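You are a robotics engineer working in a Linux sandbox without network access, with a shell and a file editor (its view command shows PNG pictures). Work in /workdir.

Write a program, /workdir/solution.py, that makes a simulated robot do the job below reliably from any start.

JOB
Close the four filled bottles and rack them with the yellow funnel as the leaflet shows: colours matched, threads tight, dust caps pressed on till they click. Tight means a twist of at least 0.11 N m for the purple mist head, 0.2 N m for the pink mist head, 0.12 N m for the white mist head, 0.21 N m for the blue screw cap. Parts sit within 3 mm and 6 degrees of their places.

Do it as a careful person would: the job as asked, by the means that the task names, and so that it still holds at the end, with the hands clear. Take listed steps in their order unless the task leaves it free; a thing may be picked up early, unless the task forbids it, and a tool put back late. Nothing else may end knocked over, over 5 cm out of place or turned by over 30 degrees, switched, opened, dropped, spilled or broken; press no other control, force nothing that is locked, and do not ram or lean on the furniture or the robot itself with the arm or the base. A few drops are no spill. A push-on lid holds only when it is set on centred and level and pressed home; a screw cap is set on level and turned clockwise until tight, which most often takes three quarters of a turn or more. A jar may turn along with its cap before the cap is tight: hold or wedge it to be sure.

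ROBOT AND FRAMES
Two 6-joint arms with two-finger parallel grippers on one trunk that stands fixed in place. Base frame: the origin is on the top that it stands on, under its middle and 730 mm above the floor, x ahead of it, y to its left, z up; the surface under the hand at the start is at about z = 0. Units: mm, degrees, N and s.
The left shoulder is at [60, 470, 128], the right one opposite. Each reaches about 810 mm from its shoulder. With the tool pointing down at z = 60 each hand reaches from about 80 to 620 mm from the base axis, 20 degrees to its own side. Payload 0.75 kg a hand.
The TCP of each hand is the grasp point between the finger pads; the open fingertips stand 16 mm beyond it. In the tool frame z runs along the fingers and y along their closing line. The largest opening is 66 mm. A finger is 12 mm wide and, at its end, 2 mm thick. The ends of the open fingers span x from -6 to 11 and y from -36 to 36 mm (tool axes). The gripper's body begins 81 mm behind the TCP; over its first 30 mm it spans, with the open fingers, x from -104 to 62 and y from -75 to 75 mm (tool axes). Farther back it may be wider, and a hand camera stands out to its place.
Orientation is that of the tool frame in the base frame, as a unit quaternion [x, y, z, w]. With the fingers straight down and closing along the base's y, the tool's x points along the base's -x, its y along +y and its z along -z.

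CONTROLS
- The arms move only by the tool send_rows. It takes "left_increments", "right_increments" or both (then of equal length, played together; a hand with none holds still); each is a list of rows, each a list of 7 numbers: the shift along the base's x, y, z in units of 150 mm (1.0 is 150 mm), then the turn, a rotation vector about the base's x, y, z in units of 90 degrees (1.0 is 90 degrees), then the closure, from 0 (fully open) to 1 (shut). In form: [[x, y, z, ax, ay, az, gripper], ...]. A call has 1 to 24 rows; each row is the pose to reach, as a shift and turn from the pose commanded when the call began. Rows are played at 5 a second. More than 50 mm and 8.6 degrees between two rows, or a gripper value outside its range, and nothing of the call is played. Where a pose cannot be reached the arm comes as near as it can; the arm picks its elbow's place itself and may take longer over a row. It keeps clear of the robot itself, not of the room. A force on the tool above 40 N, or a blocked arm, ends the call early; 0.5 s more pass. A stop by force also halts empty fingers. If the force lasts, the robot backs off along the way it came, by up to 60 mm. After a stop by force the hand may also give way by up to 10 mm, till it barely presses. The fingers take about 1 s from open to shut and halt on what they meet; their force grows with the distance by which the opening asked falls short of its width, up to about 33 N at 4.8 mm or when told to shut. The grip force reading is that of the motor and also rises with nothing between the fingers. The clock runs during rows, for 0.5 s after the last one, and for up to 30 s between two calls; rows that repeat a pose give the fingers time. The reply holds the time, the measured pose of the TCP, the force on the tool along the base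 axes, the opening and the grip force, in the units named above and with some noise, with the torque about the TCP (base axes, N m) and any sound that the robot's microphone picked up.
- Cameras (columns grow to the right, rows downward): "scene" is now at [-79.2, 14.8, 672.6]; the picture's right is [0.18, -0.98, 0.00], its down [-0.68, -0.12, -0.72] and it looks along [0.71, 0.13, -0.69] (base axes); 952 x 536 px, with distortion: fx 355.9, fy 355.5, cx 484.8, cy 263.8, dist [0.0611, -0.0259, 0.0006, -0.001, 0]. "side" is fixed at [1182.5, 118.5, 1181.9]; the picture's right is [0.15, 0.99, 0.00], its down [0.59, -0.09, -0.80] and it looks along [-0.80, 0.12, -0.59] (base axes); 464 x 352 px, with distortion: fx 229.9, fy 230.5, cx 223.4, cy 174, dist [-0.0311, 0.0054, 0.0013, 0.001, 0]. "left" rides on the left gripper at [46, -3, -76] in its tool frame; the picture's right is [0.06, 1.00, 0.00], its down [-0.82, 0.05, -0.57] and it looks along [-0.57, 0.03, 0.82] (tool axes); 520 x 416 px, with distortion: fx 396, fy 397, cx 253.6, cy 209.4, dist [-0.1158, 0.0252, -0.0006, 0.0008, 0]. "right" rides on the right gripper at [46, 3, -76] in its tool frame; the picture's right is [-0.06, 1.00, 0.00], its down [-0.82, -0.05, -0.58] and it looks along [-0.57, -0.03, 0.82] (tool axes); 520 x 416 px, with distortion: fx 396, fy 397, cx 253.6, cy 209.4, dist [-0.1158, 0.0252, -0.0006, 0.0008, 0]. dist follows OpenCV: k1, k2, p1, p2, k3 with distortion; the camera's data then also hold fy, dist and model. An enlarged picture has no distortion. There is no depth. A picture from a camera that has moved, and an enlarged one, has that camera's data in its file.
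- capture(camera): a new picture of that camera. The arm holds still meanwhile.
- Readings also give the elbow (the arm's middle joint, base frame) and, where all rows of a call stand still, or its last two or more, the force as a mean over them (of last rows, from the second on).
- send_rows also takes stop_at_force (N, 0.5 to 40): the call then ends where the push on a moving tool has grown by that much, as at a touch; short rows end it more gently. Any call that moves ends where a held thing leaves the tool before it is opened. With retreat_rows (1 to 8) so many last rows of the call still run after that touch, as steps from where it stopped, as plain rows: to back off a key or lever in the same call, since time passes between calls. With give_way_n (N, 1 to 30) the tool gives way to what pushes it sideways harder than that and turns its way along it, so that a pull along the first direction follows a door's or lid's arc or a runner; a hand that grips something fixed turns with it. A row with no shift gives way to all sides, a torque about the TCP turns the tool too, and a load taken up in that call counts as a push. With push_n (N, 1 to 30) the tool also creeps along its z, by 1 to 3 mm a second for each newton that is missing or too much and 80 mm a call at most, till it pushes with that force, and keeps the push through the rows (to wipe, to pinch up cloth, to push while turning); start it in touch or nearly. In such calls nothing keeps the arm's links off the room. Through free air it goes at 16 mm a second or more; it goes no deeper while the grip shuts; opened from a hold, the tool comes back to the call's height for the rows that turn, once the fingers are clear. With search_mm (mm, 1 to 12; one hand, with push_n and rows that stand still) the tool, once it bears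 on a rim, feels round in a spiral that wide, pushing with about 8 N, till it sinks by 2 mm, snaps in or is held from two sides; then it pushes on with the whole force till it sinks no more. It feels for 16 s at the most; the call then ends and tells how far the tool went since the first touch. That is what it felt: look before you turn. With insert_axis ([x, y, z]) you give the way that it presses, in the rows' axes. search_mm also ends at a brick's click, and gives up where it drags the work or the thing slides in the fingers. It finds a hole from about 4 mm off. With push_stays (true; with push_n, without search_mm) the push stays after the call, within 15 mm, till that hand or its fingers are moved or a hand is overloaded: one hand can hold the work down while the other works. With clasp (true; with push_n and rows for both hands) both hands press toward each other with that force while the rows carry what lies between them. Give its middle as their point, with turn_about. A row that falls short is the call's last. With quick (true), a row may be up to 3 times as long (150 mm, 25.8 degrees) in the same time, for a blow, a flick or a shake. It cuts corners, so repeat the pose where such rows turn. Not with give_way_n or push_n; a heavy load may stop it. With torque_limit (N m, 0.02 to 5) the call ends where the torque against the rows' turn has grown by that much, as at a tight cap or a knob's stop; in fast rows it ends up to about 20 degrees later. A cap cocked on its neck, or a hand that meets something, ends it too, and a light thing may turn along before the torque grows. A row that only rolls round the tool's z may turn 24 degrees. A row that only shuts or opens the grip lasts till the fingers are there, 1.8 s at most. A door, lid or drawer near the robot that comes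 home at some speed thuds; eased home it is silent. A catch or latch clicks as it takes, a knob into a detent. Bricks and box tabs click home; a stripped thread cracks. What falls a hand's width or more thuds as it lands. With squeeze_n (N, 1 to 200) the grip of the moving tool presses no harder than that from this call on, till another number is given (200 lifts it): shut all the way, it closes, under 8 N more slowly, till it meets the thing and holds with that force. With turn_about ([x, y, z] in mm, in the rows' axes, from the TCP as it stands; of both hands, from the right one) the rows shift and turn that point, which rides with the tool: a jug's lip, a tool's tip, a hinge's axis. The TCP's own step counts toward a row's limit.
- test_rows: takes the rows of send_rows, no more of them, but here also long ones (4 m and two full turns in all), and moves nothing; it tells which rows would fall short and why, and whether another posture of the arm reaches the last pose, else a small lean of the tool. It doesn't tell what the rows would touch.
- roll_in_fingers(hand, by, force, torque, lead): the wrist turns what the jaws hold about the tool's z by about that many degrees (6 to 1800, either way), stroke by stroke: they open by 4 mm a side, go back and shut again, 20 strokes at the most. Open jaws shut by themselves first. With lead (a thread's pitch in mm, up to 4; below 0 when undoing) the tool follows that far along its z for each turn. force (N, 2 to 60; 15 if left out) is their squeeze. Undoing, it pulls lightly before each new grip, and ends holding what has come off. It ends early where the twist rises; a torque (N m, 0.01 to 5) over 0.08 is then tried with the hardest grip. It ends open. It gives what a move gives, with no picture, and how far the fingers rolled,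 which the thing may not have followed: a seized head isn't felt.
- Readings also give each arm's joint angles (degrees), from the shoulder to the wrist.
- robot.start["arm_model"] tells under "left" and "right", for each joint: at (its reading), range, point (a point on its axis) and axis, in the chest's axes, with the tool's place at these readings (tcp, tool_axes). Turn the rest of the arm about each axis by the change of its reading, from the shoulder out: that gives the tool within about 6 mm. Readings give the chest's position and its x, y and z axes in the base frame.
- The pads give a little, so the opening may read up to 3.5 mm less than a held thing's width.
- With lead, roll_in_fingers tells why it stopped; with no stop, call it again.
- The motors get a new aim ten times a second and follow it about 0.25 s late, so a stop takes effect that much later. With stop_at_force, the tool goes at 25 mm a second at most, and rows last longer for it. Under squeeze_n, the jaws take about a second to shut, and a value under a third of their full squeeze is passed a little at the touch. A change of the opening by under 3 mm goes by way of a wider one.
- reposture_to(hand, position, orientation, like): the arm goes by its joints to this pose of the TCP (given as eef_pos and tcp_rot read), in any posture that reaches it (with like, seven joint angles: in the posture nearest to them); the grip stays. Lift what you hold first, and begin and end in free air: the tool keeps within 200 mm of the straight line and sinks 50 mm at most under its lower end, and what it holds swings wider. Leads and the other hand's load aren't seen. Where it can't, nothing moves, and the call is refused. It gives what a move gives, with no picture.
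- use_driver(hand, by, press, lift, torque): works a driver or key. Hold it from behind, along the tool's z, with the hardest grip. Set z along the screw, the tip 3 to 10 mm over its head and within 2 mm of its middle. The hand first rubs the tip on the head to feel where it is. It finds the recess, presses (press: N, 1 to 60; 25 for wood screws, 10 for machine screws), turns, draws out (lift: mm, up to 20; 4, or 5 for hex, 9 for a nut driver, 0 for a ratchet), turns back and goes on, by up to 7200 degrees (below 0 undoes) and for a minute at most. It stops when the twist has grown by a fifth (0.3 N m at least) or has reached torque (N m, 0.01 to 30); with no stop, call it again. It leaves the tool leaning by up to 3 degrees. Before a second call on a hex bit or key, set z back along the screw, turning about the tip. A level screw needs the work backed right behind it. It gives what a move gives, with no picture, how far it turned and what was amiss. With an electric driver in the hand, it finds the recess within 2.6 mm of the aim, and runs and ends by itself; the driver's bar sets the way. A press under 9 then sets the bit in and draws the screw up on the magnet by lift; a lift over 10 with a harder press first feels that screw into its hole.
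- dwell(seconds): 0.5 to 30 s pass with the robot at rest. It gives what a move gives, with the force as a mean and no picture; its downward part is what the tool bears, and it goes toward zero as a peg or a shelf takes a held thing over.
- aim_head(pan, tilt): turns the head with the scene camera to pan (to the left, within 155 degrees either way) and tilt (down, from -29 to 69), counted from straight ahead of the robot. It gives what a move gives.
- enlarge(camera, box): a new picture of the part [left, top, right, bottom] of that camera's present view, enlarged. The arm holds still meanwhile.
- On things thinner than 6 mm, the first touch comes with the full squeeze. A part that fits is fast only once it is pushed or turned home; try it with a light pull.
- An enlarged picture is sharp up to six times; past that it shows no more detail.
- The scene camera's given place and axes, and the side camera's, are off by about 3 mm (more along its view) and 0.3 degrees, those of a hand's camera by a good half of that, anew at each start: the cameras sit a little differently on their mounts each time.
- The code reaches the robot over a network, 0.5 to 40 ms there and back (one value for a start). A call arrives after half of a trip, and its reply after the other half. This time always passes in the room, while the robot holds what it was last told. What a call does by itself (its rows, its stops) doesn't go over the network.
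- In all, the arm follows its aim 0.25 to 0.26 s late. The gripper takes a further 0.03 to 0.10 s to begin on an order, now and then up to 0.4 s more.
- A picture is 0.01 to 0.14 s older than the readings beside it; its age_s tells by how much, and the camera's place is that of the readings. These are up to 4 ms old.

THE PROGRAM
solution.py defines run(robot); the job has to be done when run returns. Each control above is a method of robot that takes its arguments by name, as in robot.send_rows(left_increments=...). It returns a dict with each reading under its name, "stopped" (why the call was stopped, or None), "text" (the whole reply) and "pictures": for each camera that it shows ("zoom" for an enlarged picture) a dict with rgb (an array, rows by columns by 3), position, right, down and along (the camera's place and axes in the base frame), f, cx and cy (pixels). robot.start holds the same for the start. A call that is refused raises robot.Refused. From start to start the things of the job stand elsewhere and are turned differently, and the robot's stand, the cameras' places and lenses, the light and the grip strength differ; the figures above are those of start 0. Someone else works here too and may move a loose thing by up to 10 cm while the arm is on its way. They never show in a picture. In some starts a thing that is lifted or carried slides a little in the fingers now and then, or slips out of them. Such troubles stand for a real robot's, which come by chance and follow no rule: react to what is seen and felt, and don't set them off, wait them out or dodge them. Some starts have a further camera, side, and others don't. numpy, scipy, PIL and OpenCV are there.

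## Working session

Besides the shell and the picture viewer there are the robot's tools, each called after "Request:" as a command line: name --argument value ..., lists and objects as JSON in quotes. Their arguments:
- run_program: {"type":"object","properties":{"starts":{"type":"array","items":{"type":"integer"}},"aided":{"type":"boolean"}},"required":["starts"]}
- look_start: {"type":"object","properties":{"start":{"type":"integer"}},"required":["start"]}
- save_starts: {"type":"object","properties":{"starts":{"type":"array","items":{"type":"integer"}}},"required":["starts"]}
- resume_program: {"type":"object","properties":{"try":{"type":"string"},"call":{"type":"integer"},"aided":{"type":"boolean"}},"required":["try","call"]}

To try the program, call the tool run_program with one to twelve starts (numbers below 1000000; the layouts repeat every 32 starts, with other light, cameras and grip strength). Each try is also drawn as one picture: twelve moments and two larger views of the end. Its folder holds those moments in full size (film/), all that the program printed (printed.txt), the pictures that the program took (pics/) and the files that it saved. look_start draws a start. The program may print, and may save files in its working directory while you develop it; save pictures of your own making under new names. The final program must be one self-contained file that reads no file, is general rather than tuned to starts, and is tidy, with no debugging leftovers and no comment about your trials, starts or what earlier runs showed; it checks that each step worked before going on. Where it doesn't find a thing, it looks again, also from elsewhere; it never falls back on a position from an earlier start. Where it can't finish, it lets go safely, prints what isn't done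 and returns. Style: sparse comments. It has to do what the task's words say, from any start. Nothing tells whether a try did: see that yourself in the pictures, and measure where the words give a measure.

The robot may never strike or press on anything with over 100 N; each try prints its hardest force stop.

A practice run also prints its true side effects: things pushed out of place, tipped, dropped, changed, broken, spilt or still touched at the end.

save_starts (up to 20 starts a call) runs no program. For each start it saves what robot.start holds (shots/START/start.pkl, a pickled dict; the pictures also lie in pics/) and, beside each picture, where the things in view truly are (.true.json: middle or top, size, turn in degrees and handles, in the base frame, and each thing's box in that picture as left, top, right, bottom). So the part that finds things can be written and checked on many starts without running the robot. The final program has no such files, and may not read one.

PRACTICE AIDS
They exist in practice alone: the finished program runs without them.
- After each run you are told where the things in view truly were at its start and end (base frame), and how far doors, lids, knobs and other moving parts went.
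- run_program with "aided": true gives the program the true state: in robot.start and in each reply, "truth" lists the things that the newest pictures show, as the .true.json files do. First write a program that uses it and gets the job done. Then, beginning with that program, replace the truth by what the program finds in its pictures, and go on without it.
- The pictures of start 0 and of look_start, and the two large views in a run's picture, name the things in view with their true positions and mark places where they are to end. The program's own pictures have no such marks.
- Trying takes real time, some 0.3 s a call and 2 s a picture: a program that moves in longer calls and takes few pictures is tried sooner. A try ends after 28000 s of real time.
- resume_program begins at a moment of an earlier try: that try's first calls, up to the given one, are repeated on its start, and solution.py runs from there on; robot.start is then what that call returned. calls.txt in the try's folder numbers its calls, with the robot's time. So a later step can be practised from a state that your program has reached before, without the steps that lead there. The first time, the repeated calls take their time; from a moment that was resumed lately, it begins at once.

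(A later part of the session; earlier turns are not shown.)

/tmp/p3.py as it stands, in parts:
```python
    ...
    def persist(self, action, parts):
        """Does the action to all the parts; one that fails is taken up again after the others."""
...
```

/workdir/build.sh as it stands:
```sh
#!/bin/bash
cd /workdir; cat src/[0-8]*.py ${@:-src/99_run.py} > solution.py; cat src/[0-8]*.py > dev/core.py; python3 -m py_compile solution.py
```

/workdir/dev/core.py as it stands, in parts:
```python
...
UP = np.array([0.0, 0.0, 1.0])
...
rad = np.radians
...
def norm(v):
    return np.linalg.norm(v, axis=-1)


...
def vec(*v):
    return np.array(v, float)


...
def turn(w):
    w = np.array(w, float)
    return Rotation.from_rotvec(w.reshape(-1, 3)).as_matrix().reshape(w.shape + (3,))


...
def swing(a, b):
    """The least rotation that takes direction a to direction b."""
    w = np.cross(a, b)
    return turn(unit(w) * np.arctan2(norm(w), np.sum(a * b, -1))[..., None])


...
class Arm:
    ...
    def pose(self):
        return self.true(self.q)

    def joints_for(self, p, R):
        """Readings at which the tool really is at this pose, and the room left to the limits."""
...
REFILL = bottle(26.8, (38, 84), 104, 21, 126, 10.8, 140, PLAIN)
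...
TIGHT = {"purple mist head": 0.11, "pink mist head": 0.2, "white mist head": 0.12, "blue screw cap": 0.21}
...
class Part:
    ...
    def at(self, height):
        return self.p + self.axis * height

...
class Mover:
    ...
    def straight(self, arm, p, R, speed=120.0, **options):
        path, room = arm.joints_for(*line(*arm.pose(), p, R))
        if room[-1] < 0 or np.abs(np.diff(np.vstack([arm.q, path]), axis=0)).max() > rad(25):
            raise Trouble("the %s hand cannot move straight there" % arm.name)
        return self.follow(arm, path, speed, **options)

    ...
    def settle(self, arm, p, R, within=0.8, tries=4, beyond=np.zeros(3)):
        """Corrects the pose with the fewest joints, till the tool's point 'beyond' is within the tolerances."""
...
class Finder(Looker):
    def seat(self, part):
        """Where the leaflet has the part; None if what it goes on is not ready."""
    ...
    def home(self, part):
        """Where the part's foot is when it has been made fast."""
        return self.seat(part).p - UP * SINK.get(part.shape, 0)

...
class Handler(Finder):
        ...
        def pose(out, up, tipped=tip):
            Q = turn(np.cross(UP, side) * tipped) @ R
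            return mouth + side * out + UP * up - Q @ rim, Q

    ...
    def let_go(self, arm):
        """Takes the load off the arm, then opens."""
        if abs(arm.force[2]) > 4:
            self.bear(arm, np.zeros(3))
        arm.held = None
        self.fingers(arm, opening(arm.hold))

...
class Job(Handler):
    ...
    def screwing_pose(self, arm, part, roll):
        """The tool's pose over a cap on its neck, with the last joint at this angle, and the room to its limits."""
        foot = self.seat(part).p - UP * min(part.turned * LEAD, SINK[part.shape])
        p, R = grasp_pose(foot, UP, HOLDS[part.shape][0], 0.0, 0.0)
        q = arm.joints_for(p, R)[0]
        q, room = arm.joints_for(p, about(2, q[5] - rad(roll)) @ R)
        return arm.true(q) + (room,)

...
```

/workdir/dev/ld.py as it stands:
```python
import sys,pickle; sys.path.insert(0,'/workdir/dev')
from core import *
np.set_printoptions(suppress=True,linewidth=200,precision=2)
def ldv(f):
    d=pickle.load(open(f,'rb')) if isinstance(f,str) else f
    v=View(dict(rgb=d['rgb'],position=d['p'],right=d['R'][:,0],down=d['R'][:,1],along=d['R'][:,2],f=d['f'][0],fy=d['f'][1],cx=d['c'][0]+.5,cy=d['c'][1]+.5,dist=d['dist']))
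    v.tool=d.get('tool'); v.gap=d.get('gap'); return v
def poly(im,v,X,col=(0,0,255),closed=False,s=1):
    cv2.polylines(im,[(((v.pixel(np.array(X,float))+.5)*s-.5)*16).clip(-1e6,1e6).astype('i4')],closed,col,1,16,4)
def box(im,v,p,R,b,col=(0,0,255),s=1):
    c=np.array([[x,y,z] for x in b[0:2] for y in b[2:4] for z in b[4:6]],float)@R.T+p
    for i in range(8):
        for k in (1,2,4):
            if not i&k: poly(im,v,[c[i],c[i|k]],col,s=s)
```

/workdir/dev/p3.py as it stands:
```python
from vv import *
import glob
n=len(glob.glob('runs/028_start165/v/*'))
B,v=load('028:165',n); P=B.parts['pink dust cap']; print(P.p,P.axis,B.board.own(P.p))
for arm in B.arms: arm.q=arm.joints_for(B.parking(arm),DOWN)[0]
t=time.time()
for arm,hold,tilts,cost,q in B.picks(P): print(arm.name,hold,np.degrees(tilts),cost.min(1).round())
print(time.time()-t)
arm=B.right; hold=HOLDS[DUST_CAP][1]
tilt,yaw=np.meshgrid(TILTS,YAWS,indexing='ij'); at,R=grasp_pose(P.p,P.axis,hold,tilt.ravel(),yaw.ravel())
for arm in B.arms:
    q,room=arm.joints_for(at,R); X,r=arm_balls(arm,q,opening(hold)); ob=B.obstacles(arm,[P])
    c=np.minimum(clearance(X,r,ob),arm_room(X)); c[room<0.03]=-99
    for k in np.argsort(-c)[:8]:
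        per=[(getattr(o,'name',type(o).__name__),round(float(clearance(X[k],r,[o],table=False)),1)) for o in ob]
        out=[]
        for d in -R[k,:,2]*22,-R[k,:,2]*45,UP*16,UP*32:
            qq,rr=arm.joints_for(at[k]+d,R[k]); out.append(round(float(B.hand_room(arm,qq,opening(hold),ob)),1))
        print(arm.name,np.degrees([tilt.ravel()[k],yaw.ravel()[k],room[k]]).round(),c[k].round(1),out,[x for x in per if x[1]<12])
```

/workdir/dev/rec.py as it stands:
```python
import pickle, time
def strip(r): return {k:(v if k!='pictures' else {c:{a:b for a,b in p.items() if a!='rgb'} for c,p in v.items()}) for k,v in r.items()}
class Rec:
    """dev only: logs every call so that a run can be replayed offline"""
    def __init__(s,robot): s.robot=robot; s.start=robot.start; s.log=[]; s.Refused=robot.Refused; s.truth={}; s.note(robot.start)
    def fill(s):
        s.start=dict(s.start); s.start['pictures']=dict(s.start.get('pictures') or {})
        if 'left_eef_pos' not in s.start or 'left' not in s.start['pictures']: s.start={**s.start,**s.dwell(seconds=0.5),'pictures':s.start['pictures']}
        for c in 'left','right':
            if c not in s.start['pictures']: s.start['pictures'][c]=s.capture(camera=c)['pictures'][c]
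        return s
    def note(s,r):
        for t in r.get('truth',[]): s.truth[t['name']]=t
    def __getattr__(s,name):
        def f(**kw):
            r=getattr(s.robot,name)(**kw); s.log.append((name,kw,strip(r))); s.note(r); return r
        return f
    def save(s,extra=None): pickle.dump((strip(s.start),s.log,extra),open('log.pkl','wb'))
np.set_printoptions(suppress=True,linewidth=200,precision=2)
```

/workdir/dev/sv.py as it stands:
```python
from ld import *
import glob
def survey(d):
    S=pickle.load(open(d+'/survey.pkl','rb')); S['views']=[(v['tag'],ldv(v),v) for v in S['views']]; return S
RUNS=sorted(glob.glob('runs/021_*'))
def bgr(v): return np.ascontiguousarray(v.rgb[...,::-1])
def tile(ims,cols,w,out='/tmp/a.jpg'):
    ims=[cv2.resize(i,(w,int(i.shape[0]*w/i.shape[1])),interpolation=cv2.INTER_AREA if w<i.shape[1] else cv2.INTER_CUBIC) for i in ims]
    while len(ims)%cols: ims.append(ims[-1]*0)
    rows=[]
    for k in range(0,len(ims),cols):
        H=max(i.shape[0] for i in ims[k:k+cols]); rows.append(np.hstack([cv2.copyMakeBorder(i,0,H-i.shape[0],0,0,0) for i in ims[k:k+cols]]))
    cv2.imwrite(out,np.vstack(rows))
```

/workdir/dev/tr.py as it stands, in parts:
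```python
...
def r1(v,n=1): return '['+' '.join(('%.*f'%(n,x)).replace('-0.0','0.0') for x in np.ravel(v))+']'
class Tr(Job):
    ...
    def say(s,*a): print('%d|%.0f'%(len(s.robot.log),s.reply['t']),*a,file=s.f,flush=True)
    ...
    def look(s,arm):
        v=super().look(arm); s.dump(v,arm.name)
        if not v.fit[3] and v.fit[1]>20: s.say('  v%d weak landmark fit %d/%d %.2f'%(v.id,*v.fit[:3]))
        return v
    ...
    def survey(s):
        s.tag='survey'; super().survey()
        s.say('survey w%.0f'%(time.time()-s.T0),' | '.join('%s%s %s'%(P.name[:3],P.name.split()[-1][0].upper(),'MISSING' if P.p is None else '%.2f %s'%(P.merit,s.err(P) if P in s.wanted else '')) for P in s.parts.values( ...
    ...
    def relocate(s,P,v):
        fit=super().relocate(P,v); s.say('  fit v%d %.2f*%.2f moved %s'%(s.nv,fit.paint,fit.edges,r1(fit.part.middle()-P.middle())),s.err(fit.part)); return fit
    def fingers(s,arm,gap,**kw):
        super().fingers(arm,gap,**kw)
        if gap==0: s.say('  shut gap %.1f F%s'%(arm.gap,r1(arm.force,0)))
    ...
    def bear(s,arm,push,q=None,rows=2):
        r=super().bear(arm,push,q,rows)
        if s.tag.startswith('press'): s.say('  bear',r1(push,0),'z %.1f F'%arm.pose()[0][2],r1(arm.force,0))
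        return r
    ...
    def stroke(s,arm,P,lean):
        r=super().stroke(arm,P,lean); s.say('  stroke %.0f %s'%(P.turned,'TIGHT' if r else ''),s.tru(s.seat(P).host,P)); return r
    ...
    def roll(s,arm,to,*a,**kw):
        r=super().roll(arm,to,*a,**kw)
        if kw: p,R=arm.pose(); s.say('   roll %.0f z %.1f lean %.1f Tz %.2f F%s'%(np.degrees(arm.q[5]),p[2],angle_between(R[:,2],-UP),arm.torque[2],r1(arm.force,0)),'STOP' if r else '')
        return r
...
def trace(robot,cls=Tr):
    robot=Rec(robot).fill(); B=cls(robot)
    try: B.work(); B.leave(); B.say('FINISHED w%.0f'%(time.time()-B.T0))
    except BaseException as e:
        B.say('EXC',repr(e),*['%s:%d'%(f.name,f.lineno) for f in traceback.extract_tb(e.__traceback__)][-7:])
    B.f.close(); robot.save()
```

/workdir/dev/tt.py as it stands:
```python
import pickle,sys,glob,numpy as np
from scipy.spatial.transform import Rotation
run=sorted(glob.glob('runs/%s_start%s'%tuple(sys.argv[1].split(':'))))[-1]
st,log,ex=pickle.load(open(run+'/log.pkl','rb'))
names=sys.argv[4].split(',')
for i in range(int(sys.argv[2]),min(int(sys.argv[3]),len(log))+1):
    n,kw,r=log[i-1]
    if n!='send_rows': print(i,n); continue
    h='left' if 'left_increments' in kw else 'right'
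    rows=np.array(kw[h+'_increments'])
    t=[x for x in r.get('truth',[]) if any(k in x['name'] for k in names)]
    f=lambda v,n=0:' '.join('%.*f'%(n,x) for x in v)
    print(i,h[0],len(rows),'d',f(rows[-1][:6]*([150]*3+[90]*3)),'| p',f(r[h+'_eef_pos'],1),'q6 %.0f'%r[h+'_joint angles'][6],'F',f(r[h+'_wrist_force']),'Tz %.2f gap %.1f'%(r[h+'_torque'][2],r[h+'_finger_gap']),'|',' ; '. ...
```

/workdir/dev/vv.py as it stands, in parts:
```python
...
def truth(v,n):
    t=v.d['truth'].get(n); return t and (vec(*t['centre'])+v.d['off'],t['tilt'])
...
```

```bash
cd /workdir; ./py dev/tt.py 028:179 444 471 "blue screw,refill"; ./py dev/tt.py 028:166 378 402 "blue screw,refill"
```

```text
444 r 3 d 0 -4 -7 -2 -1 -0 | p 215.0 -16.9 164.5 q6 -165 F 0 2 1 Tz -0.03 gap 41.7 | ref 214 -14 78 t0 y-68.0 ; blu 214 -14 147 t0 y-149.0 
445 r 3 d -1 -1 -2 -0 0 -0 | p 214.0 -19.8 160.2 q6 -165 F -1 -3 -3 Tz -0.01 gap 41.7 | ref 214 -14 78 t0 y-68.0 ; blu 214 -14 147 t0 y-149.0 
446 r 3 d 1 2 3 1 -0 0 | p 215.6 -16.6 166.3 q6 -165 F 2 6 3 Tz 0.00 gap 41.7 | ref 214 -14 78 t0 y-68.0 ; blu 214 -14 147 t0 y-149.0 
447 r 1 d 0 0 0 0 0 0 | p 215.7 -16.7 166.3 q6 -165 F -1 -0 -0 Tz -0.04 gap 23.9 | ref 215 -15 78 t0 y-68.0 ; blu 215 -15 147 t0 y-149.0 
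448 r 3 d -2 -3 -18 -2 1 -0 | p 215.1 -17.2 166.2 q6 -165 F 4 10 17 Tz 0.05 gap 23.9 | ref 214 -15 78 t0 y-68.0 ; blu 214 -16 147 t0 y-150.0 
449 r 16 d -0 -0 -3 -14 -3 -330 | p 214.5 -18.4 163.2 q6 164 F 2 5 12 Tz 0.08 gap 23.9 | ref 215 -16 78 t0 y-72.0 ; blu 215 -17 144 t0 y-119.0 
450 r 3 d -0 2 17 2 -1 1 | p 214.5 -18.3 163.3 q6 165 F -1 -1 -1 Tz -0.05 gap 23.9 | ref 215 -16 78 t0 y-71.0 ; blu 215 -17 144 t0 y-119.0 
451 r 1 d 0 0 0 0 0 0 | p 214.5 -18.9 162.2 q6 164 F 0 2 1 Tz 0.05 gap 41.5 | ref 215 -16 78 t0 y-71.0 ; blu 215 -16 144 t0 y-119.0 
452 r 15 d 0 0 0 9 -9 329 | p 212.8 -18.4 162.6 q6 -164 F 0 0 -0 Tz -0.02 gap 41.5 | ref 215 -16 78 t0 y-71.0 ; blu 215 -16 144 t0 y-119.0 
453 r 3 d 0 0 -3 -0 -0 -1 | p 214.8 -16.7 159.6 q6 -164 F 0 2 -0 Tz 0.01 gap 41.5 | ref 215 -16 78 t0 y-71.0 ; blu 215 -16 144 t0 y-119.0 
454 r 1 d 0 0 0 0 0 0 | p 214.7 -16.8 159.5 q6 -164 F 2 3 2 Tz 0.00 gap 24.1 | ref 214 -16 78 t1 y-71.0 ; blu 214 -15 144 t1 y-119.0 
455 r 3 d 0 -1 -14 -2 0 -0 | p 214.6 -17.0 159.4 q6 -164 F 3 5 14 Tz -0.02 gap 24.1 | ref 214 -16 78 t1 y-71.0 ; blu 214 -15 144 t1 y-119.0 
456 r 3 d -0 -0 -0 -2 -1 -60 | p 215.4 -17.6 158.7 q6 -105 F 4 6 14 Tz 0.00 gap 24.1 | ref 215 -15 78 t1 y-72.0 ; blu 214 -15 144 t1 y-179.0 
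457 r 3 d 1 -16 -2 8 0 -1 | p 215.3 -32.3 159.6 q6 -106 F 2 8 16 Tz 0.02 gap 24.2 | ref 215 -21 80 t6 y-72.0 ; blu 214 -28 145 t6 y-180.0 
458 r 21 d -0 0 -1 -6 17 -160 | p 215.2 -33.2 159.2 q6 -49 F 1 3 2 Tz -0.22 gap 24.2 | ref 215 -21 80 t6 y-73.0 ; blu 215 -28 144 t6 y124.0 STOP
459 r 4 d -0 17 4 -7 1 -1 | p 217.0 -17.5 158.8 q6 -48 F 1 0 -1 Tz 0.01 gap 24.0 | ref 215 -15 79 t1 y-73.0 ; blu 216 -13 144 t1 y124.0 
460 r 1 d 0 0 0 0 0 0 | p 216.8 -17.4 158.9 q6 -48 F -0 -4 -3 Tz 0.04 gap 40.7 | ref 212 -17 80 t3 y-73.0 ; blu 209 -17 145 t3 y124.0 
461 r 10 d 0 0 0 -6 6 -212 | p 215.1 -17.7 163.8 q6 164 F -3 -8 -3 Tz 0.02 gap 40.7 | ref 219 -16 86 t4 y79.0 ; blu 223 -17 151 t4 y-85.0 
462 capture
463 r 8 d 0 0 -0 5 -4 165 | p 216.3 -16.6 161.0 q6 0 F -0 1 -0 Tz 0.00 gap 40.7 | ref 212 -13 83 t3 y-125.0 ; blu 209 -11 148 t3 y71.0 
464 capture
465 r 8 d 0 0 -0 -5 4 -165 | p 214.2 -17.4 164.3 q6 164 F -4 -8 -4 Tz 0.01 gap 40.7 | ref 219 -15 86 t3 y75.0 ; blu 222 -15 151 t3 y-89.0 
466 capture
467 r 16 d -0 0 0 9 -9 330 | p 214.7 -17.0 163.8 q6 -166 F -2 -4 -2 Tz -0.01 gap 40.7 | ref 218 -16 85 t3 y35.0 ; blu 222 -17 150 t3 y-128.0 
468 capture
469 r 6 d 0 -1 49 0 1 1 | p 215.7 -17.2 209.2 q6 -166 F -3 -6 -4 Tz 0.00 gap 40.7 | ref 96 -38 28 t91 y-156.0 ; blu 69 21 27 t91 y23.0 
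470 enlarge
471 capture
378 r 3 d -0 0 0 -3 1 64 | p 215.3 -66.6 158.6 q6 -165 F -0 -2 -4 Tz 0.01 gap 41.6 | ref 217 -66 79 t2 y-81.0 ; blu 219 -67 148 t2 y47.0 
379 r 1 d 0 0 0 0 0 0 | p 215.8 -66.7 158.7 q6 -166 F 0 -2 0 Tz 0.00 gap 23.9 | ref 214 -64 79 t1 y-79.0 ; blu 213 -63 148 t1 y49.0 
380 r 3 d -1 -4 -15 -2 1 -0 | p 215.4 -68.8 157.7 q6 -165 F 4 7 14 Tz -0.02 gap 23.8 | ref 214 -65 78 t1 y-79.0 ; blu 213 -65 147 t1 y49.0 
381 r 16 d 0 -0 -3 7 -16 -330 | p 216.4 -68.1 154.7 q6 164 F 2 4 8 Tz 0.05 gap 23.7 | ref 213 -65 78 t1 y-83.0 ; blu 213 -64 144 t1 y80.0 
382 r 4 d 2 3 13 2 -1 0 | p 216.3 -68.4 154.7 q6 165 F -2 -3 1 Tz 0.00 gap 23.7 | ref 214 -65 78 t1 y-83.0 ; blu 213 -64 144 t1 y80.0 
383 r 1 d 0 0 0 0 0 0 | p 216.3 -68.5 154.9 q6 165 F -2 -5 -4 Tz 0.00 gap 40.8 | ref 210 -64 80 t4 y-80.0 ; blu 205 -63 145 t4 y82.0 
384 r 15 d 0 -0 0 -13 3 329 | p 217.0 -67.6 156.6 q6 -164 F 0 2 -0 Tz -0.06 gap 40.8 | ref 211 -63 81 t4 y-116.0 ; blu 208 -60 147 t3 y47.0 
385 r 1 d 0 0 0 0 0 0 | p 217.0 -67.7 156.6 q6 -165 F 1 2 0 Tz 0.02 gap 23.9 | ref 214 -65 80 t0 y-115.0 ; blu 214 -65 146 t0 y48.0 
386 r 3 d -1 -3 -14 -2 1 0 | p 217.0 -68.7 154.8 q6 -165 F 0 0 10 Tz 0.02 gap 23.9 | ref 214 -66 78 t0 y-115.0 ; blu 214 -65 144 t0 y48.0 
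387 r 3 d 0 -0 -1 2 -3 -61 | p 216.1 -68.3 154.2 q6 -105 F -1 -0 7 Tz 0.04 gap 23.9 | ref 214 -66 78 t0 y-117.0 ; blu 214 -67 143 t0 y-12.0 
388 r 3 d -2 -19 -10 6 1 1 | p 215.2 -82.5 154.8 q6 -106 F 2 7 22 Tz -0.03 gap 23.9 | ref 214 -72 80 t7 y-117.0 ; blu 214 -79 145 t7 y-12.0 
389 r 21 d 0 0 -1 3 12 -161 | p 215.3 -83.0 154.2 q6 -47 F -1 -1 1 Tz -0.12 gap 23.6 | ref 213 -72 80 t7 y-116.0 ; blu 213 -81 144 t7 y-70.0 STOP
390 r 4 d 0 16 3 -7 -0 -1 | p 215.7 -67.3 154.0 q6 -45 F -1 -3 -1 Tz 0.01 gap 23.6 | ref 213 -66 79 t1 y-115.0 ; blu 213 -66 144 t1 y-70.0 
391 r 1 d 0 0 0 0 0 0 | p 216.1 -68.7 154.4 q6 -45 F -2 -3 -2 Tz 0.03 gap 40.8 | ref 210 -68 80 t5 y-113.0 ; blu 206 -70 145 t5 y-67.0 
392 r 10 d -0 -0 0 8 -2 -209 | p 215.8 -68.5 156.1 q6 164 F -1 -5 -3 Tz 0.05 gap 40.8 | ref 217 -66 81 t2 y42.0 ; blu 220 -67 146 t2 y88.0 
393 capture
394 r 8 d 0 0 0 -6 1 165 | p 216.0 -67.3 156.4 q6 0 F 1 2 -0 Tz -0.04 gap 40.8 | ref 210 -64 82 t4 y-163.0 ; blu 205 -64 146 t4 y-118.0 
395 capture
396 r 8 d 0 0 -0 6 -1 -165 | p 215.5 -67.5 156.3 q6 164 F -1 -4 -2 Tz 0.02 gap 40.8 | ref 217 -65 81 t2 y44.0 ; blu 219 -66 146 t2 y89.0 
397 capture
398 r 16 d -0 -0 0 -13 3 330 | p 216.4 -67.9 156.4 q6 -165 F -2 -5 -2 Tz 0.01 gap 40.8 | ref 215 -65 78 t0 y-130.0 ; blu 215 -65 143 t0 y-84.0 
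399 capture
400 r 6 d -0 -1 47 -0 0 -0 | p 216.7 -66.9 202.0 q6 -166 F 1 2 2 Tz -0.03 gap 40.8 | ref 215 -65 78 t0 y-130.0 ; blu 215 -65 143 t0 y-84.0 
401 enlarge
402 capture
```

```bash
cd /workdir; ./py dev/vv.py 2 028:179:117,118,119,120
```

```text
(no output)
```

```bash
cd /workdir; grep -h "GAPS\|GRIP" runs/025_*/out.txt | cut -c1-170 | head -90
```

```text
176|277 GAPS purple mist head [20.0, 20.0, 19.9, 19.7, 19.7, 19.4]
193|297 GRIP purp dz 0 f 200 gap 19.8 19.9 slid 0.3 free d 1 t0 b[214 -86 55] t6 y-69 m[214 -84 73] t6 y-145
205|312 GRIP purp dz 11.5 f 200 gap 15.0 15.0 slid 0.2 free d 1 t0 b[214 -87 55] t5 y-57 m[214 -86 73] t5 y-164
217|327 GRIP purp dz 0 f 22 gap 19.7 19.8 slid 0.8 free d 0 t0 b[214 -87 55] t5 y-57 m[214 -85 73] t5 y167
227|340 GRIP purp dz 6 f 200 gap 19.7 19.8 slid 0.1 free d 0 t0 b[214 -86 55] t6 y-57 m[214 -85 73] t6 y137
239|355 GRIP purp dz 0 f 200 gap 19.2 19.1 slid -0.2 free d 3 t0 b[214 -86 55] t6 y-57 m[215 -85 72] t6 y108
251|369 GRIP purp dz 11.5 f 200 gap 14.6 14.6 slid 0.1 free d 3 t0 b[214 -86 55] t6 y-59 m[214 -84 72] t7 y76
263|385 GRIP purp dz 0 f 22 gap 19.1 19.2 slid -0.0 free d 4 t0 b[215 -86 55] t6 y-59 m[215 -84 72] t6 y48
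273|398 GRIP purp dz 6 f 200 gap 19.6 19.6 slid 0.4 free d 1 t0 b[214 -87 55] t6 y-57 m[214 -85 71] t6 y20
373|552 GAPS blue screw cap [24.7, 24.6, 24.3, 24.2, 24.2, 24.2]
390|572 GRIP blue dz 0 f 200 gap 24.3 24.5 slid -0.1 free d 4 t0 b[215 -21 80] t6 y56 s[215 -28 148] t6 y-176
401|587 GRIP blue dz -5 f 200 gap 24.6 24.6 slid -0.5 free d 3 t0 b[215 -21 80] t6 y56 s[216 -29 148] t6 y155
175|280 GAPS purple mist head [20.4, 20.4, 19.7, 20.0, 19.5, 19.5]
192|300 GRIP purp dz 0 f 200 gap 19.7 19.7 slid 0.4 HOOK d 4 t4 b[214 -137 55] t6 y-59 m[214 -135 73] t6 y-149
203|313 GRIP purp dz 11.5 f 200 gap 15.2 15.1 slid 0.0 free d 1 t0 b[214 -137 55] t5 y-49 m[213 -135 73] t6 y-169
213|326 GRIP purp dz 0 f 22 gap 19.7 19.7 slid -0.0 free d 1 t0 b[214 -137 55] t5 y-49 m[214 -135 73] t5 y161
225|342 GRIP purp dz 6 f 200 gap 19.7 19.7 slid 0.3 free d 1 t0 b[215 -137 55] t5 y-49 m[215 -136 72] t4 y131
237|356 GRIP purp dz 0 f 200 gap 18.9 18.8 slid -0.0 free d 4 t0 b[214 -136 55] t6 y-50 m[214 -135 72] t6 y100
246|367 GRIP purp dz 11.5 f 200 gap 18.9 18.9 slid 1.0 free d 3 t0 b[214 -137 55] t6 y-59 m[214 -135 72] t6 y61
256|381 GRIP purp dz 0 f 22 gap 20.0 20.0 slid 0.3 free d 0 t0 b[214 -137 55] t6 y-59 m[214 -135 72] t6 y31
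268|395 GRIP purp dz 6 f 200 gap 19.8 19.8 slid 0.2 free d 2 t0 b[214 -137 55] t6 y-59 m[214 -135 71] t6 y2
384|567 GAPS blue screw cap [25.0, 24.8, 24.7, 24.7, 24.3, 24.3]
401|587 GRIP blue dz 0 f 200 gap 24.3 24.3 slid -0.6 free d 4 t0 b[215 -70 80] t6 y-103 s[215 -77 147] t6 y144
412|600 GRIP blue dz -5 f 200 gap 24.8 24.8 slid -1.1 free d 5 t0 b[215 -71 80] t6 y-103 s[215 -77 147] t6 y114
424|615 GRIP blue dz 0 f 20 gap 24.9 25.0 slid -0.4 free d 4 t0 b[214 -70 80] t5 y-104 s[214 -77 147] t6 y84
436|631 GRIP blue dz 5 f 200 gap 23.8 23.8 slid -0.5 free d 4 t0 b[214 -71 80] t6 y-104 s[215 -78 147] t6 y55
448|645 GRIP blue dz 0 f 200 gap 24.2 24.2 slid -1.4 free d 4 t0 b[215 -70 80] t6 y-103 s[215 -77 146] t6 y26
460|659 GRIP blue dz -5 f 200 gap 23.4 23.4 slid -0.6 free d 4 t0 b[215 -71 80] t6 y-102 s[215 -78 146] t6 y-3
470|673 GRIP blue dz 0 f 20 gap 24.7 24.8 slid -0.1 free d 3 t0 b[215 -71 80] t6 y-103 s[215 -77 146] t6 y-33
482|688 GRIP blue dz 5 f 200 gap 24.4 24.4 slid -1.2 free d 4 t0 b[214 -71 80] t6 y-103 s[214 -77 146] t6 y-64
171|276 GAPS purple mist head [20.5, 20.0, 20.4, 19.9, 19.9, 19.9]
188|295 GRIP purp dz 0 f 200 gap 19.7 19.7 slid 0.5 free d 3 t0 b[214 -37 55] t6 y-82 m[215 -35 73] t6 y-138
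200|310 GRIP purp dz 11.5 f 200 gap 14.7 14.7 slid 0.6 free d 2 t0 b[214 -37 55] t5 y-82 m[214 -35 73] t6 y-167
211|323 GRIP purp dz 0 f 22 gap 19.7 20.0 slid 0.2 free d 3 t0 b[214 -36 55] t6 y-82 m[215 -35 73] t6 y163
223|338 GRIP purp dz 6 f 200 gap 19.4 19.4 slid 0.1 free d 1 t0 b[214 -37 55] t6 y-83 m[215 -35 72] t6 y133
233|350 GRIP purp dz 0 f 200 gap 19.4 19.4 slid -0.0 free d 4 t0 b[214 -36 55] t6 y-83 m[215 -34 72] t6 y103
245|365 GRIP purp dz 11.5 f 200 gap 14.9 14.9 slid 0.3 free d 2 t0 b[215 -36 55] t6 y-84 m[215 -35 72] t6 y73
257|380 GRIP purp dz 0 f 22 gap 19.6 19.6 slid 0.4 free d 2 t0 b[215 -37 55] t5 y-83 m[215 -35 72] t5 y44
268|394 GRIP purp dz 6 f 200 gap 19.5 19.5 slid 0.4 free d 4 t0 b[214 -36 55] t6 y-82 m[215 -35 72] t6 y16
359|526 GAPS blue screw cap [24.7, 24.5, 24.6, 24.2, 24.2, 24.4]
376|545 GRIP blue dz 0 f 200 gap 24.2 24.1 slid -0.0 free d 6 t0 b[215 30 80] t5 y-138 s[216 24 147] t5 y-84
388|559 GRIP blue dz -5 f 200 gap 23.5 23.5 slid -0.9 free d 2 t0 b[214 29 80] t6 y-139 s[214 21 147] t7 y-115
400|574 GRIP blue dz 0 f 20 gap 23.9 23.8 slid -0.1 HOOK d 7 t5 b[215 30 80] t5 y-139 s[215 24 147] t5 y-144
412|590 GRIP blue dz 5 f 200 gap 24.2 23.8 slid 10.9 HOOK d 7 t3 b[215 29 80] t7 y83 s[217 21 147] t7 y48
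424|604 GRIP blue dz 0 f 200 gap 24.3 24.3 slid -0.9 free d 0 t0 b[214 29 80] t7 y83 s[215 20 146] t7 y18
435|617 GRIP blue dz -5 f 200 gap 24.3 24.5 slid -0.0 free d 6 t0 b[215 30 80] t5 y82 s[216 24 146] t5 y-11
447|634 GRIP blue dz 0 f 20 gap 24.7 23.9 slid -0.3 free d 5 t0 b[214 30 80] t5 y74 s[214 24 146] t5 y-55
459|648 GRIP blue dz 5 f 200 gap 24.5 24.5 slid -0.3 free d 8 t0 b[214 30 80] t5 y73 s[215 24 145] t5 y-86
192|307 GAPS purple mist head [20.5, 20.0, 19.7, 19.8, 19.8, 19.5]
209|326 GRIP purp dz 0 f 200 gap 19.6 19.6 slid 0.0 free d 2 t0 b[214 -86 55] t7 y-87 m[214 -84 73] t7 y-144
221|340 GRIP purp dz 11.5 f 200 gap 14.3 15.1 slid 0.3 free d 1 t0 b[214 -87 55] t6 y-88 m[213 -85 73] t6 y-175
231|352 GRIP purp dz 0 f 22 gap 19.6 19.6 slid -0.1 free d 2 t0 b[214 -86 55] t6 y-89 m[214 -85 73] t6 y155
243|368 GRIP purp dz 6 f 200 gap 19.4 19.4 slid 0.1 free d 1 t0 b[214 -86 55] t6 y-89 m[214 -85 73] t6 y125
254|381 GRIP purp dz 0 f 200 gap 19.3 18.8 slid 0.1 HOOK d 4 t4 b[214 -87 55] t6 y-89 m[214 -85 72] t6 y96
266|395 GRIP purp dz 11.5 f 200 gap 19.1 19.2 slid 9.0 HOOK d 4 t4 b[214 -86 56] t7 y-155 m[213 -84 72] t7 y0
278|411 GRIP purp dz 0 f 22 gap 19.0 19.0 slid 0.1 free d 1 t0 b[214 -86 55] t7 y66 m[215 -85 72] t6 y-168
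289|424 GRIP purp dz 6 f 200 gap 19.3 19.3 slid -0.5 free d 3 t0 b[214 -87 55] t6 y66 m[214 -85 72] t6 y163
376|552 GAPS blue screw cap [24.6, 24.6, 24.6, 24.7, 24.7, 24.2]
393|571 GRIP blue dz 0 f 200 gap 24.4 24.3 slid -0.5 HOOK d 8 t5 b[214 -21 80] t6 y-163 s[214 -28 147] t6 y169
404|585 GRIP blue dz -5 f 200 gap 23.7 23.7 slid -0.8 free d 6 t0 b[215 -21 80] t6 y125 s[216 -27 147] t6 y65
414|597 GRIP blue dz 0 f 20 gap 23.9 23.9 slid -0.5 free d 2 t0 b[214 -22 80] t6 y124 s[214 -29 147] t6 y35
426|613 GRIP blue dz 5 f 200 gap 24.8 24.8 slid -0.3 free d 4 t0 b[215 -21 80] t6 y124 s[215 -28 147] t6 y6
435|624 GRIP blue dz 0 f 200 gap 24.6 24.6 slid -0.9 free d 2 t0 b[214 -22 80] t7 y124 s[214 -29 146] t7 y-23
446|637 GRIP blue dz -5 f 200 gap 24.6 24.4 slid -0.4 free d 2 t0 b[214 -21 80] t6 y124 s[214 -28 146] t6 y-53
458|653 GRIP blue dz 0 f 20 gap 24.2 24.2 slid -0.2 free d 4 t0 b[214 -21 80] t6 y124 s[213 -28 146] t6 y-83
469|666 GRIP blue dz 5 f 200 gap 24.3 24.3 slid -1.1 free d 1 t0 b[214 -22 80] t7 y125 s[214 -29 146] t7 y-113
```

```bash
cd /workdir; for r in runs/02[678]_*; do echo -n "${r:5} "; awk '/SCREW (blue|pink)/{on=1; printf "%s: ",$3} /SCREW (purple|white)/{on=0} /DONE/{on=0} on&&/shut gap/{printf "%s ",$4} on&&/STOP/{printf "(Tz %s) ",$9}' $r/out.txt; echo; done
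```

```text
026_start111 
026_start129 
026_start131 pink: 19.0 19.1 (Tz -0.09) blue: 24.5 24.0 (Tz -0.07) 
026_start134 pink: 19.2 19.1 (Tz -0.13) blue: 24.3 24.6 (Tz -0.38) 
026_start135 
026_start136 
026_start137 
026_start138 
026_start141 
026_start150 pink: 19.4 18.8 (Tz -0.11) blue: 23.8 24.1 (Tz -0.29) 
026_start76 
026_start95 
027_start111 pink: 19.1 18.9 (Tz -0.18) blue: 24.3 24.5 24.1 (Tz -0.06) 
027_start129 
027_start135 pink: 19.0 19.3 (Tz -0.17) blue: 24.5 24.2 (Tz -0.10) 
027_start136 pink: 18.8 19.1 (Tz -0.19) blue: 23.9 24.0 (Tz -0.29) 
027_start137 pink: 18.8 19.3 (Tz -0.22) blue: 23.6 23.4 (Tz -0.34) 
027_start138 pink: 19.1 18.6 (Tz -0.21) blue: 24.1 24.0 (Tz -0.03) 
027_start151 pink: 19.3 19.6 (Tz -0.20) blue: 24.2 24.1 (Tz -0.26) 
027_start155 pink: 19.4 19.3 (Tz -0.36) blue: 24.1 24.6 (Tz -0.35) 
027_start76 
027_start95 pink: 19.0 19.3 (Tz -0.23) blue: 24.7 23.9 (Tz -0.07) 
028_start161 pink: 18.7 19.2 (Tz -0.21) blue: 24.5 24.5 (Tz -0.05) 
028_start164 pink: 19.2 18.8 (Tz -0.21) blue: 24.6 24.4 (Tz -0.04) 
028_start165 pink: 19.0 19.3 (Tz -0.19) blue: 24.1 24.0 (Tz -0.03) 
028_start166 pink: 19.1 18.7 (Tz -0.10) blue: 23.9 23.9 (Tz -0.12) 
028_start171 pink: 19.3 19.2 (Tz -0.21) blue: 24.3 23.9 (Tz -0.18) 
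028_start174 pink: 18.4 19.4 (Tz -0.05) blue: 24.2 24.6 (Tz -0.02) 
028_start178 pink: 19.1 18.7 (Tz -0.26) blue: 24.7 24.6 (Tz -0.04) 
028_start179 pink: 18.9 19.1 (Tz -0.06) blue: 23.9 24.1 (Tz -0.22) 
028_start182 
028_start186 pink: 19.4 18.7 (Tz -0.16) blue: 24.5 24.4 (Tz -0.10) 
```

```bash
cd /workdir; cat > dev/xd.py <<'EOF'


class X(Tr):
    LIMIT=2500
    def tr(s,P):
        T=s.robot.truth; H=s.seat(P).host
        return vec(*T[P.name]['centre'])+s.off-s.home(P)-UP*P.shape.height/2, T[H.name]['tilt'], T[H.name]['yaw']
    def clings(s,P):
        d,t,y=s.tr(P); return t>=2 and norm(d[:2])>2.5 or t>=3
    def st(s,arm,P):
        d,t,y=s.tr(P); return '%s t%d y%d F%s'%(r1(d,0),t,y,r1(arm.force,0))
    def peel(s,arm,side,angle):
        p,R=arm.pose(); tip=p+R@vec(0,side*arm.gap/2,14); T=turn(R[:,0]*rad(angle)*side); o=[]
        for k in (0.5,1):
            T=turn(R[:,0]*rad(angle)*side*k); s.straight(arm,tip+T@(p-tip),T@R,60,free=False); o.append(s.st(arm,s.P))
        s.straight(arm,p,R,60,free=False); o.append(s.st(arm,s.P))
        return ' > '.join(o)
    def free(s,arm,P):
        fit=s.relocate(P,s.look(arm)); p,R=arm.pose(); d=(fit.part.p-P.p)@R; d2=(fit.part.p-p)@R
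        c=s.clings(P); s.say('CYCLE',P.name[:4],'CLING' if c else 'free','seen',r1(d[:2]),r1(d2[:2]),s.st(arm,P))
        if not c: return
        side=np.sign((vec(*s.robot.truth[P.name]['centre'])+s.off-p)@R[:,1])
        for name,f in (('A',lambda:s.peel(arm,side,20)),('A30',lambda:s.peel(arm,side,30)),('B',lambda:s.peel(arm,side,-20)),('R',lambda:s.roll(arm,np.degrees(arm.q[5])+150*(-1 if arm.q[5]>0 else 1),22,3)),('R',lambda:s.roll(arm,np.degrees(arm.q[5])+150*(-1 if arm.q[5]>0 else 1),22,0))):
            try: o=f()
            except Trouble as t: o=str(t)
            c=s.clings(P); s.say('  TRY',name,'side',side,'still' if c else 'FREED',o,s.st(arm,P))
            if not c: break
        s.relocate(P,s.look(arm))
    def screw(s,arm,P):
        s.P=P; s.tag='screw '+P.name
        for lean in 7,7,8,8.5,9:
            P.fast=bool(s.stroke(arm,P,lean)); s.free(arm,P)
            if P.fast: break
        H=s.seat(P).host; g=np.random.default_rng(1)
        while time.time()-s.T0<s.LIMIT-200:
            a=g.uniform(-160,40); dz=g.uniform(-2,2)
            level=lambda: (np.r_[centre[:2],arm.pose()[0][2]],swing(arm.pose()[1][:,2],-UP)@arm.pose()[1])
            s.roll(arm,a); centre=s.screwing_pose(arm,P,0)[0]+UP*dz; s.settle(arm,centre,level()[1],1.5,2)
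            s.fingers(arm,0,squeeze_n=200); s.bear(arm,-UP*15)
            lean=s.n%2==0; s.n+=1
            if lean:
                T=turn(s.rack.R[:,0]*rad(7 if H.shape is REFILL else -7)); (p,R),pivot=level(),H.at(8)
                s.bear(arm,-UP*15,arm.joints_for(pivot+T@(p-pivot),T@R)[0])
            s.roll(arm,a+60,8 if lean else 15,0,torque_limit=TIGHT[P.name]+0.04)
            s.straight(arm,*level(),60,free=False); s.let_go(arm); s.say('  lean',lean,'dz %.1f'%dz); s.free(arm,P)
    def work(s):
        s.survey(); s.n=0
        names=('pink-banded bottle','pink mist head') if int(s.robot.start['left_eef_pos'][0]*10)%4==0 else ('refill bottle','blue screw cap')
        for n in names: s.persist(s.install,[s.parts[n]])
def run(robot): trace(robot,X)
EOF
./build.sh dev/rec.py dev/tr.py dev/xd.py; ./py dev/p3.py 2>&1 | head -30
```

```text
[ 411.77 -250.22    8.02] [-0.  0.  1.] [  45.83 -110.76    8.02]
right Hold(low=6, width=19, depth=4, squeeze=24, slack=11, cost=50, skew=0, lift=5) [-60. -50. -40.  50.] [36. 31. 37. 34.]
2.416369915008545
left [-140. -180.  -57.] -99.0 [-98.8, -107.3, -80.5, -70.6] [('Fixture', 5.9), ('Fixture', -38.8), ('post', 4.3), ('refill bottle', 1.9), ('blue spare sprayer', 7.3)]
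left [-140. -170.  -57.] -99.0 [-103.3, -112.4, -84.4, -74.3] [('Fixture', -37.1), ('post', 3.3), ('refill bottle', 5.3), ('blue spare sprayer', 4.5)]
left [-140. -160.  -57.] -99.0 [-108.5, -118.2, -88.7, -78.5] [('Fixture', -32.6), ('post', 2.3), ('blue spare sprayer', 2.4)]
left [-140. -150.  -57.] -99.0 [-114.2, -124.7, -93.5, -83.0] [('Fixture', -27.6), ('post', 1.2), ('blue spare sprayer', 1.2)]
left [-140. -140.  -57.] -99.0 [-120.3, -131.6, -98.7, -87.9] [('Fixture', -22.2), ('post', -0.1), ('blue spare sprayer', 0.9)]
left [-140. -130.  -57.] -99.0 [-126.7, -139.0, -104.0, -93.0] [('Fixture', -18.5), ('post', -1.3), ('blue spare sprayer', 1.8)]
left [-140. -120.  -57.] -99.0 [-133.2, -146.5, -109.3, -98.1] [('Fixture', -24.0), ('post', -2.6), ('blue spare sprayer', 3.8)]
left [-140. -110.  -57.] -99.0 [-139.5, -153.7, -114.5, -103.1] [('Fixture', -22.6), ('post', -3.8), ('blue spare sprayer', 7.0)]
right [-60. 150.  20.] 6.0 [13.2, 23.6, -1.2, -2.8] [('Fixture', 6.0)]
right [-50. 170.  16.] 6.0 [13.9, 5.9, 0.8, -4.7] [('Fixture', 6.0)]
right [ -50. -180.   11.] 6.0 [5.7, -10.4, 7.1, 0.7] [('Fixture', 6.0)]
right [-50.   0.  21.] 4.3 [12.4, 13.1, -0.6, -5.5] [('Fixture', 4.3), ('white dust cap', 10.8)]
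right [ 50. -30.  27.] 4.2 [7.2, 14.9, -4.8, -2.5] [('Fixture', 4.2), ('Fixture', 7.5)]
right [ -40. -180.   22.] 3.7 [11.9, 18.8, -1.0, -5.0] [('Fixture', 3.7)]
right [-50.  10.  14.] 3.5 [6.0, 14.6, -0.6, -5.5] [('Fixture', 3.5)]
right [-50. 160.  22.] 3.5 [10.0, 16.6, -0.6, -5.5] [('Fixture', 3.5)]
```

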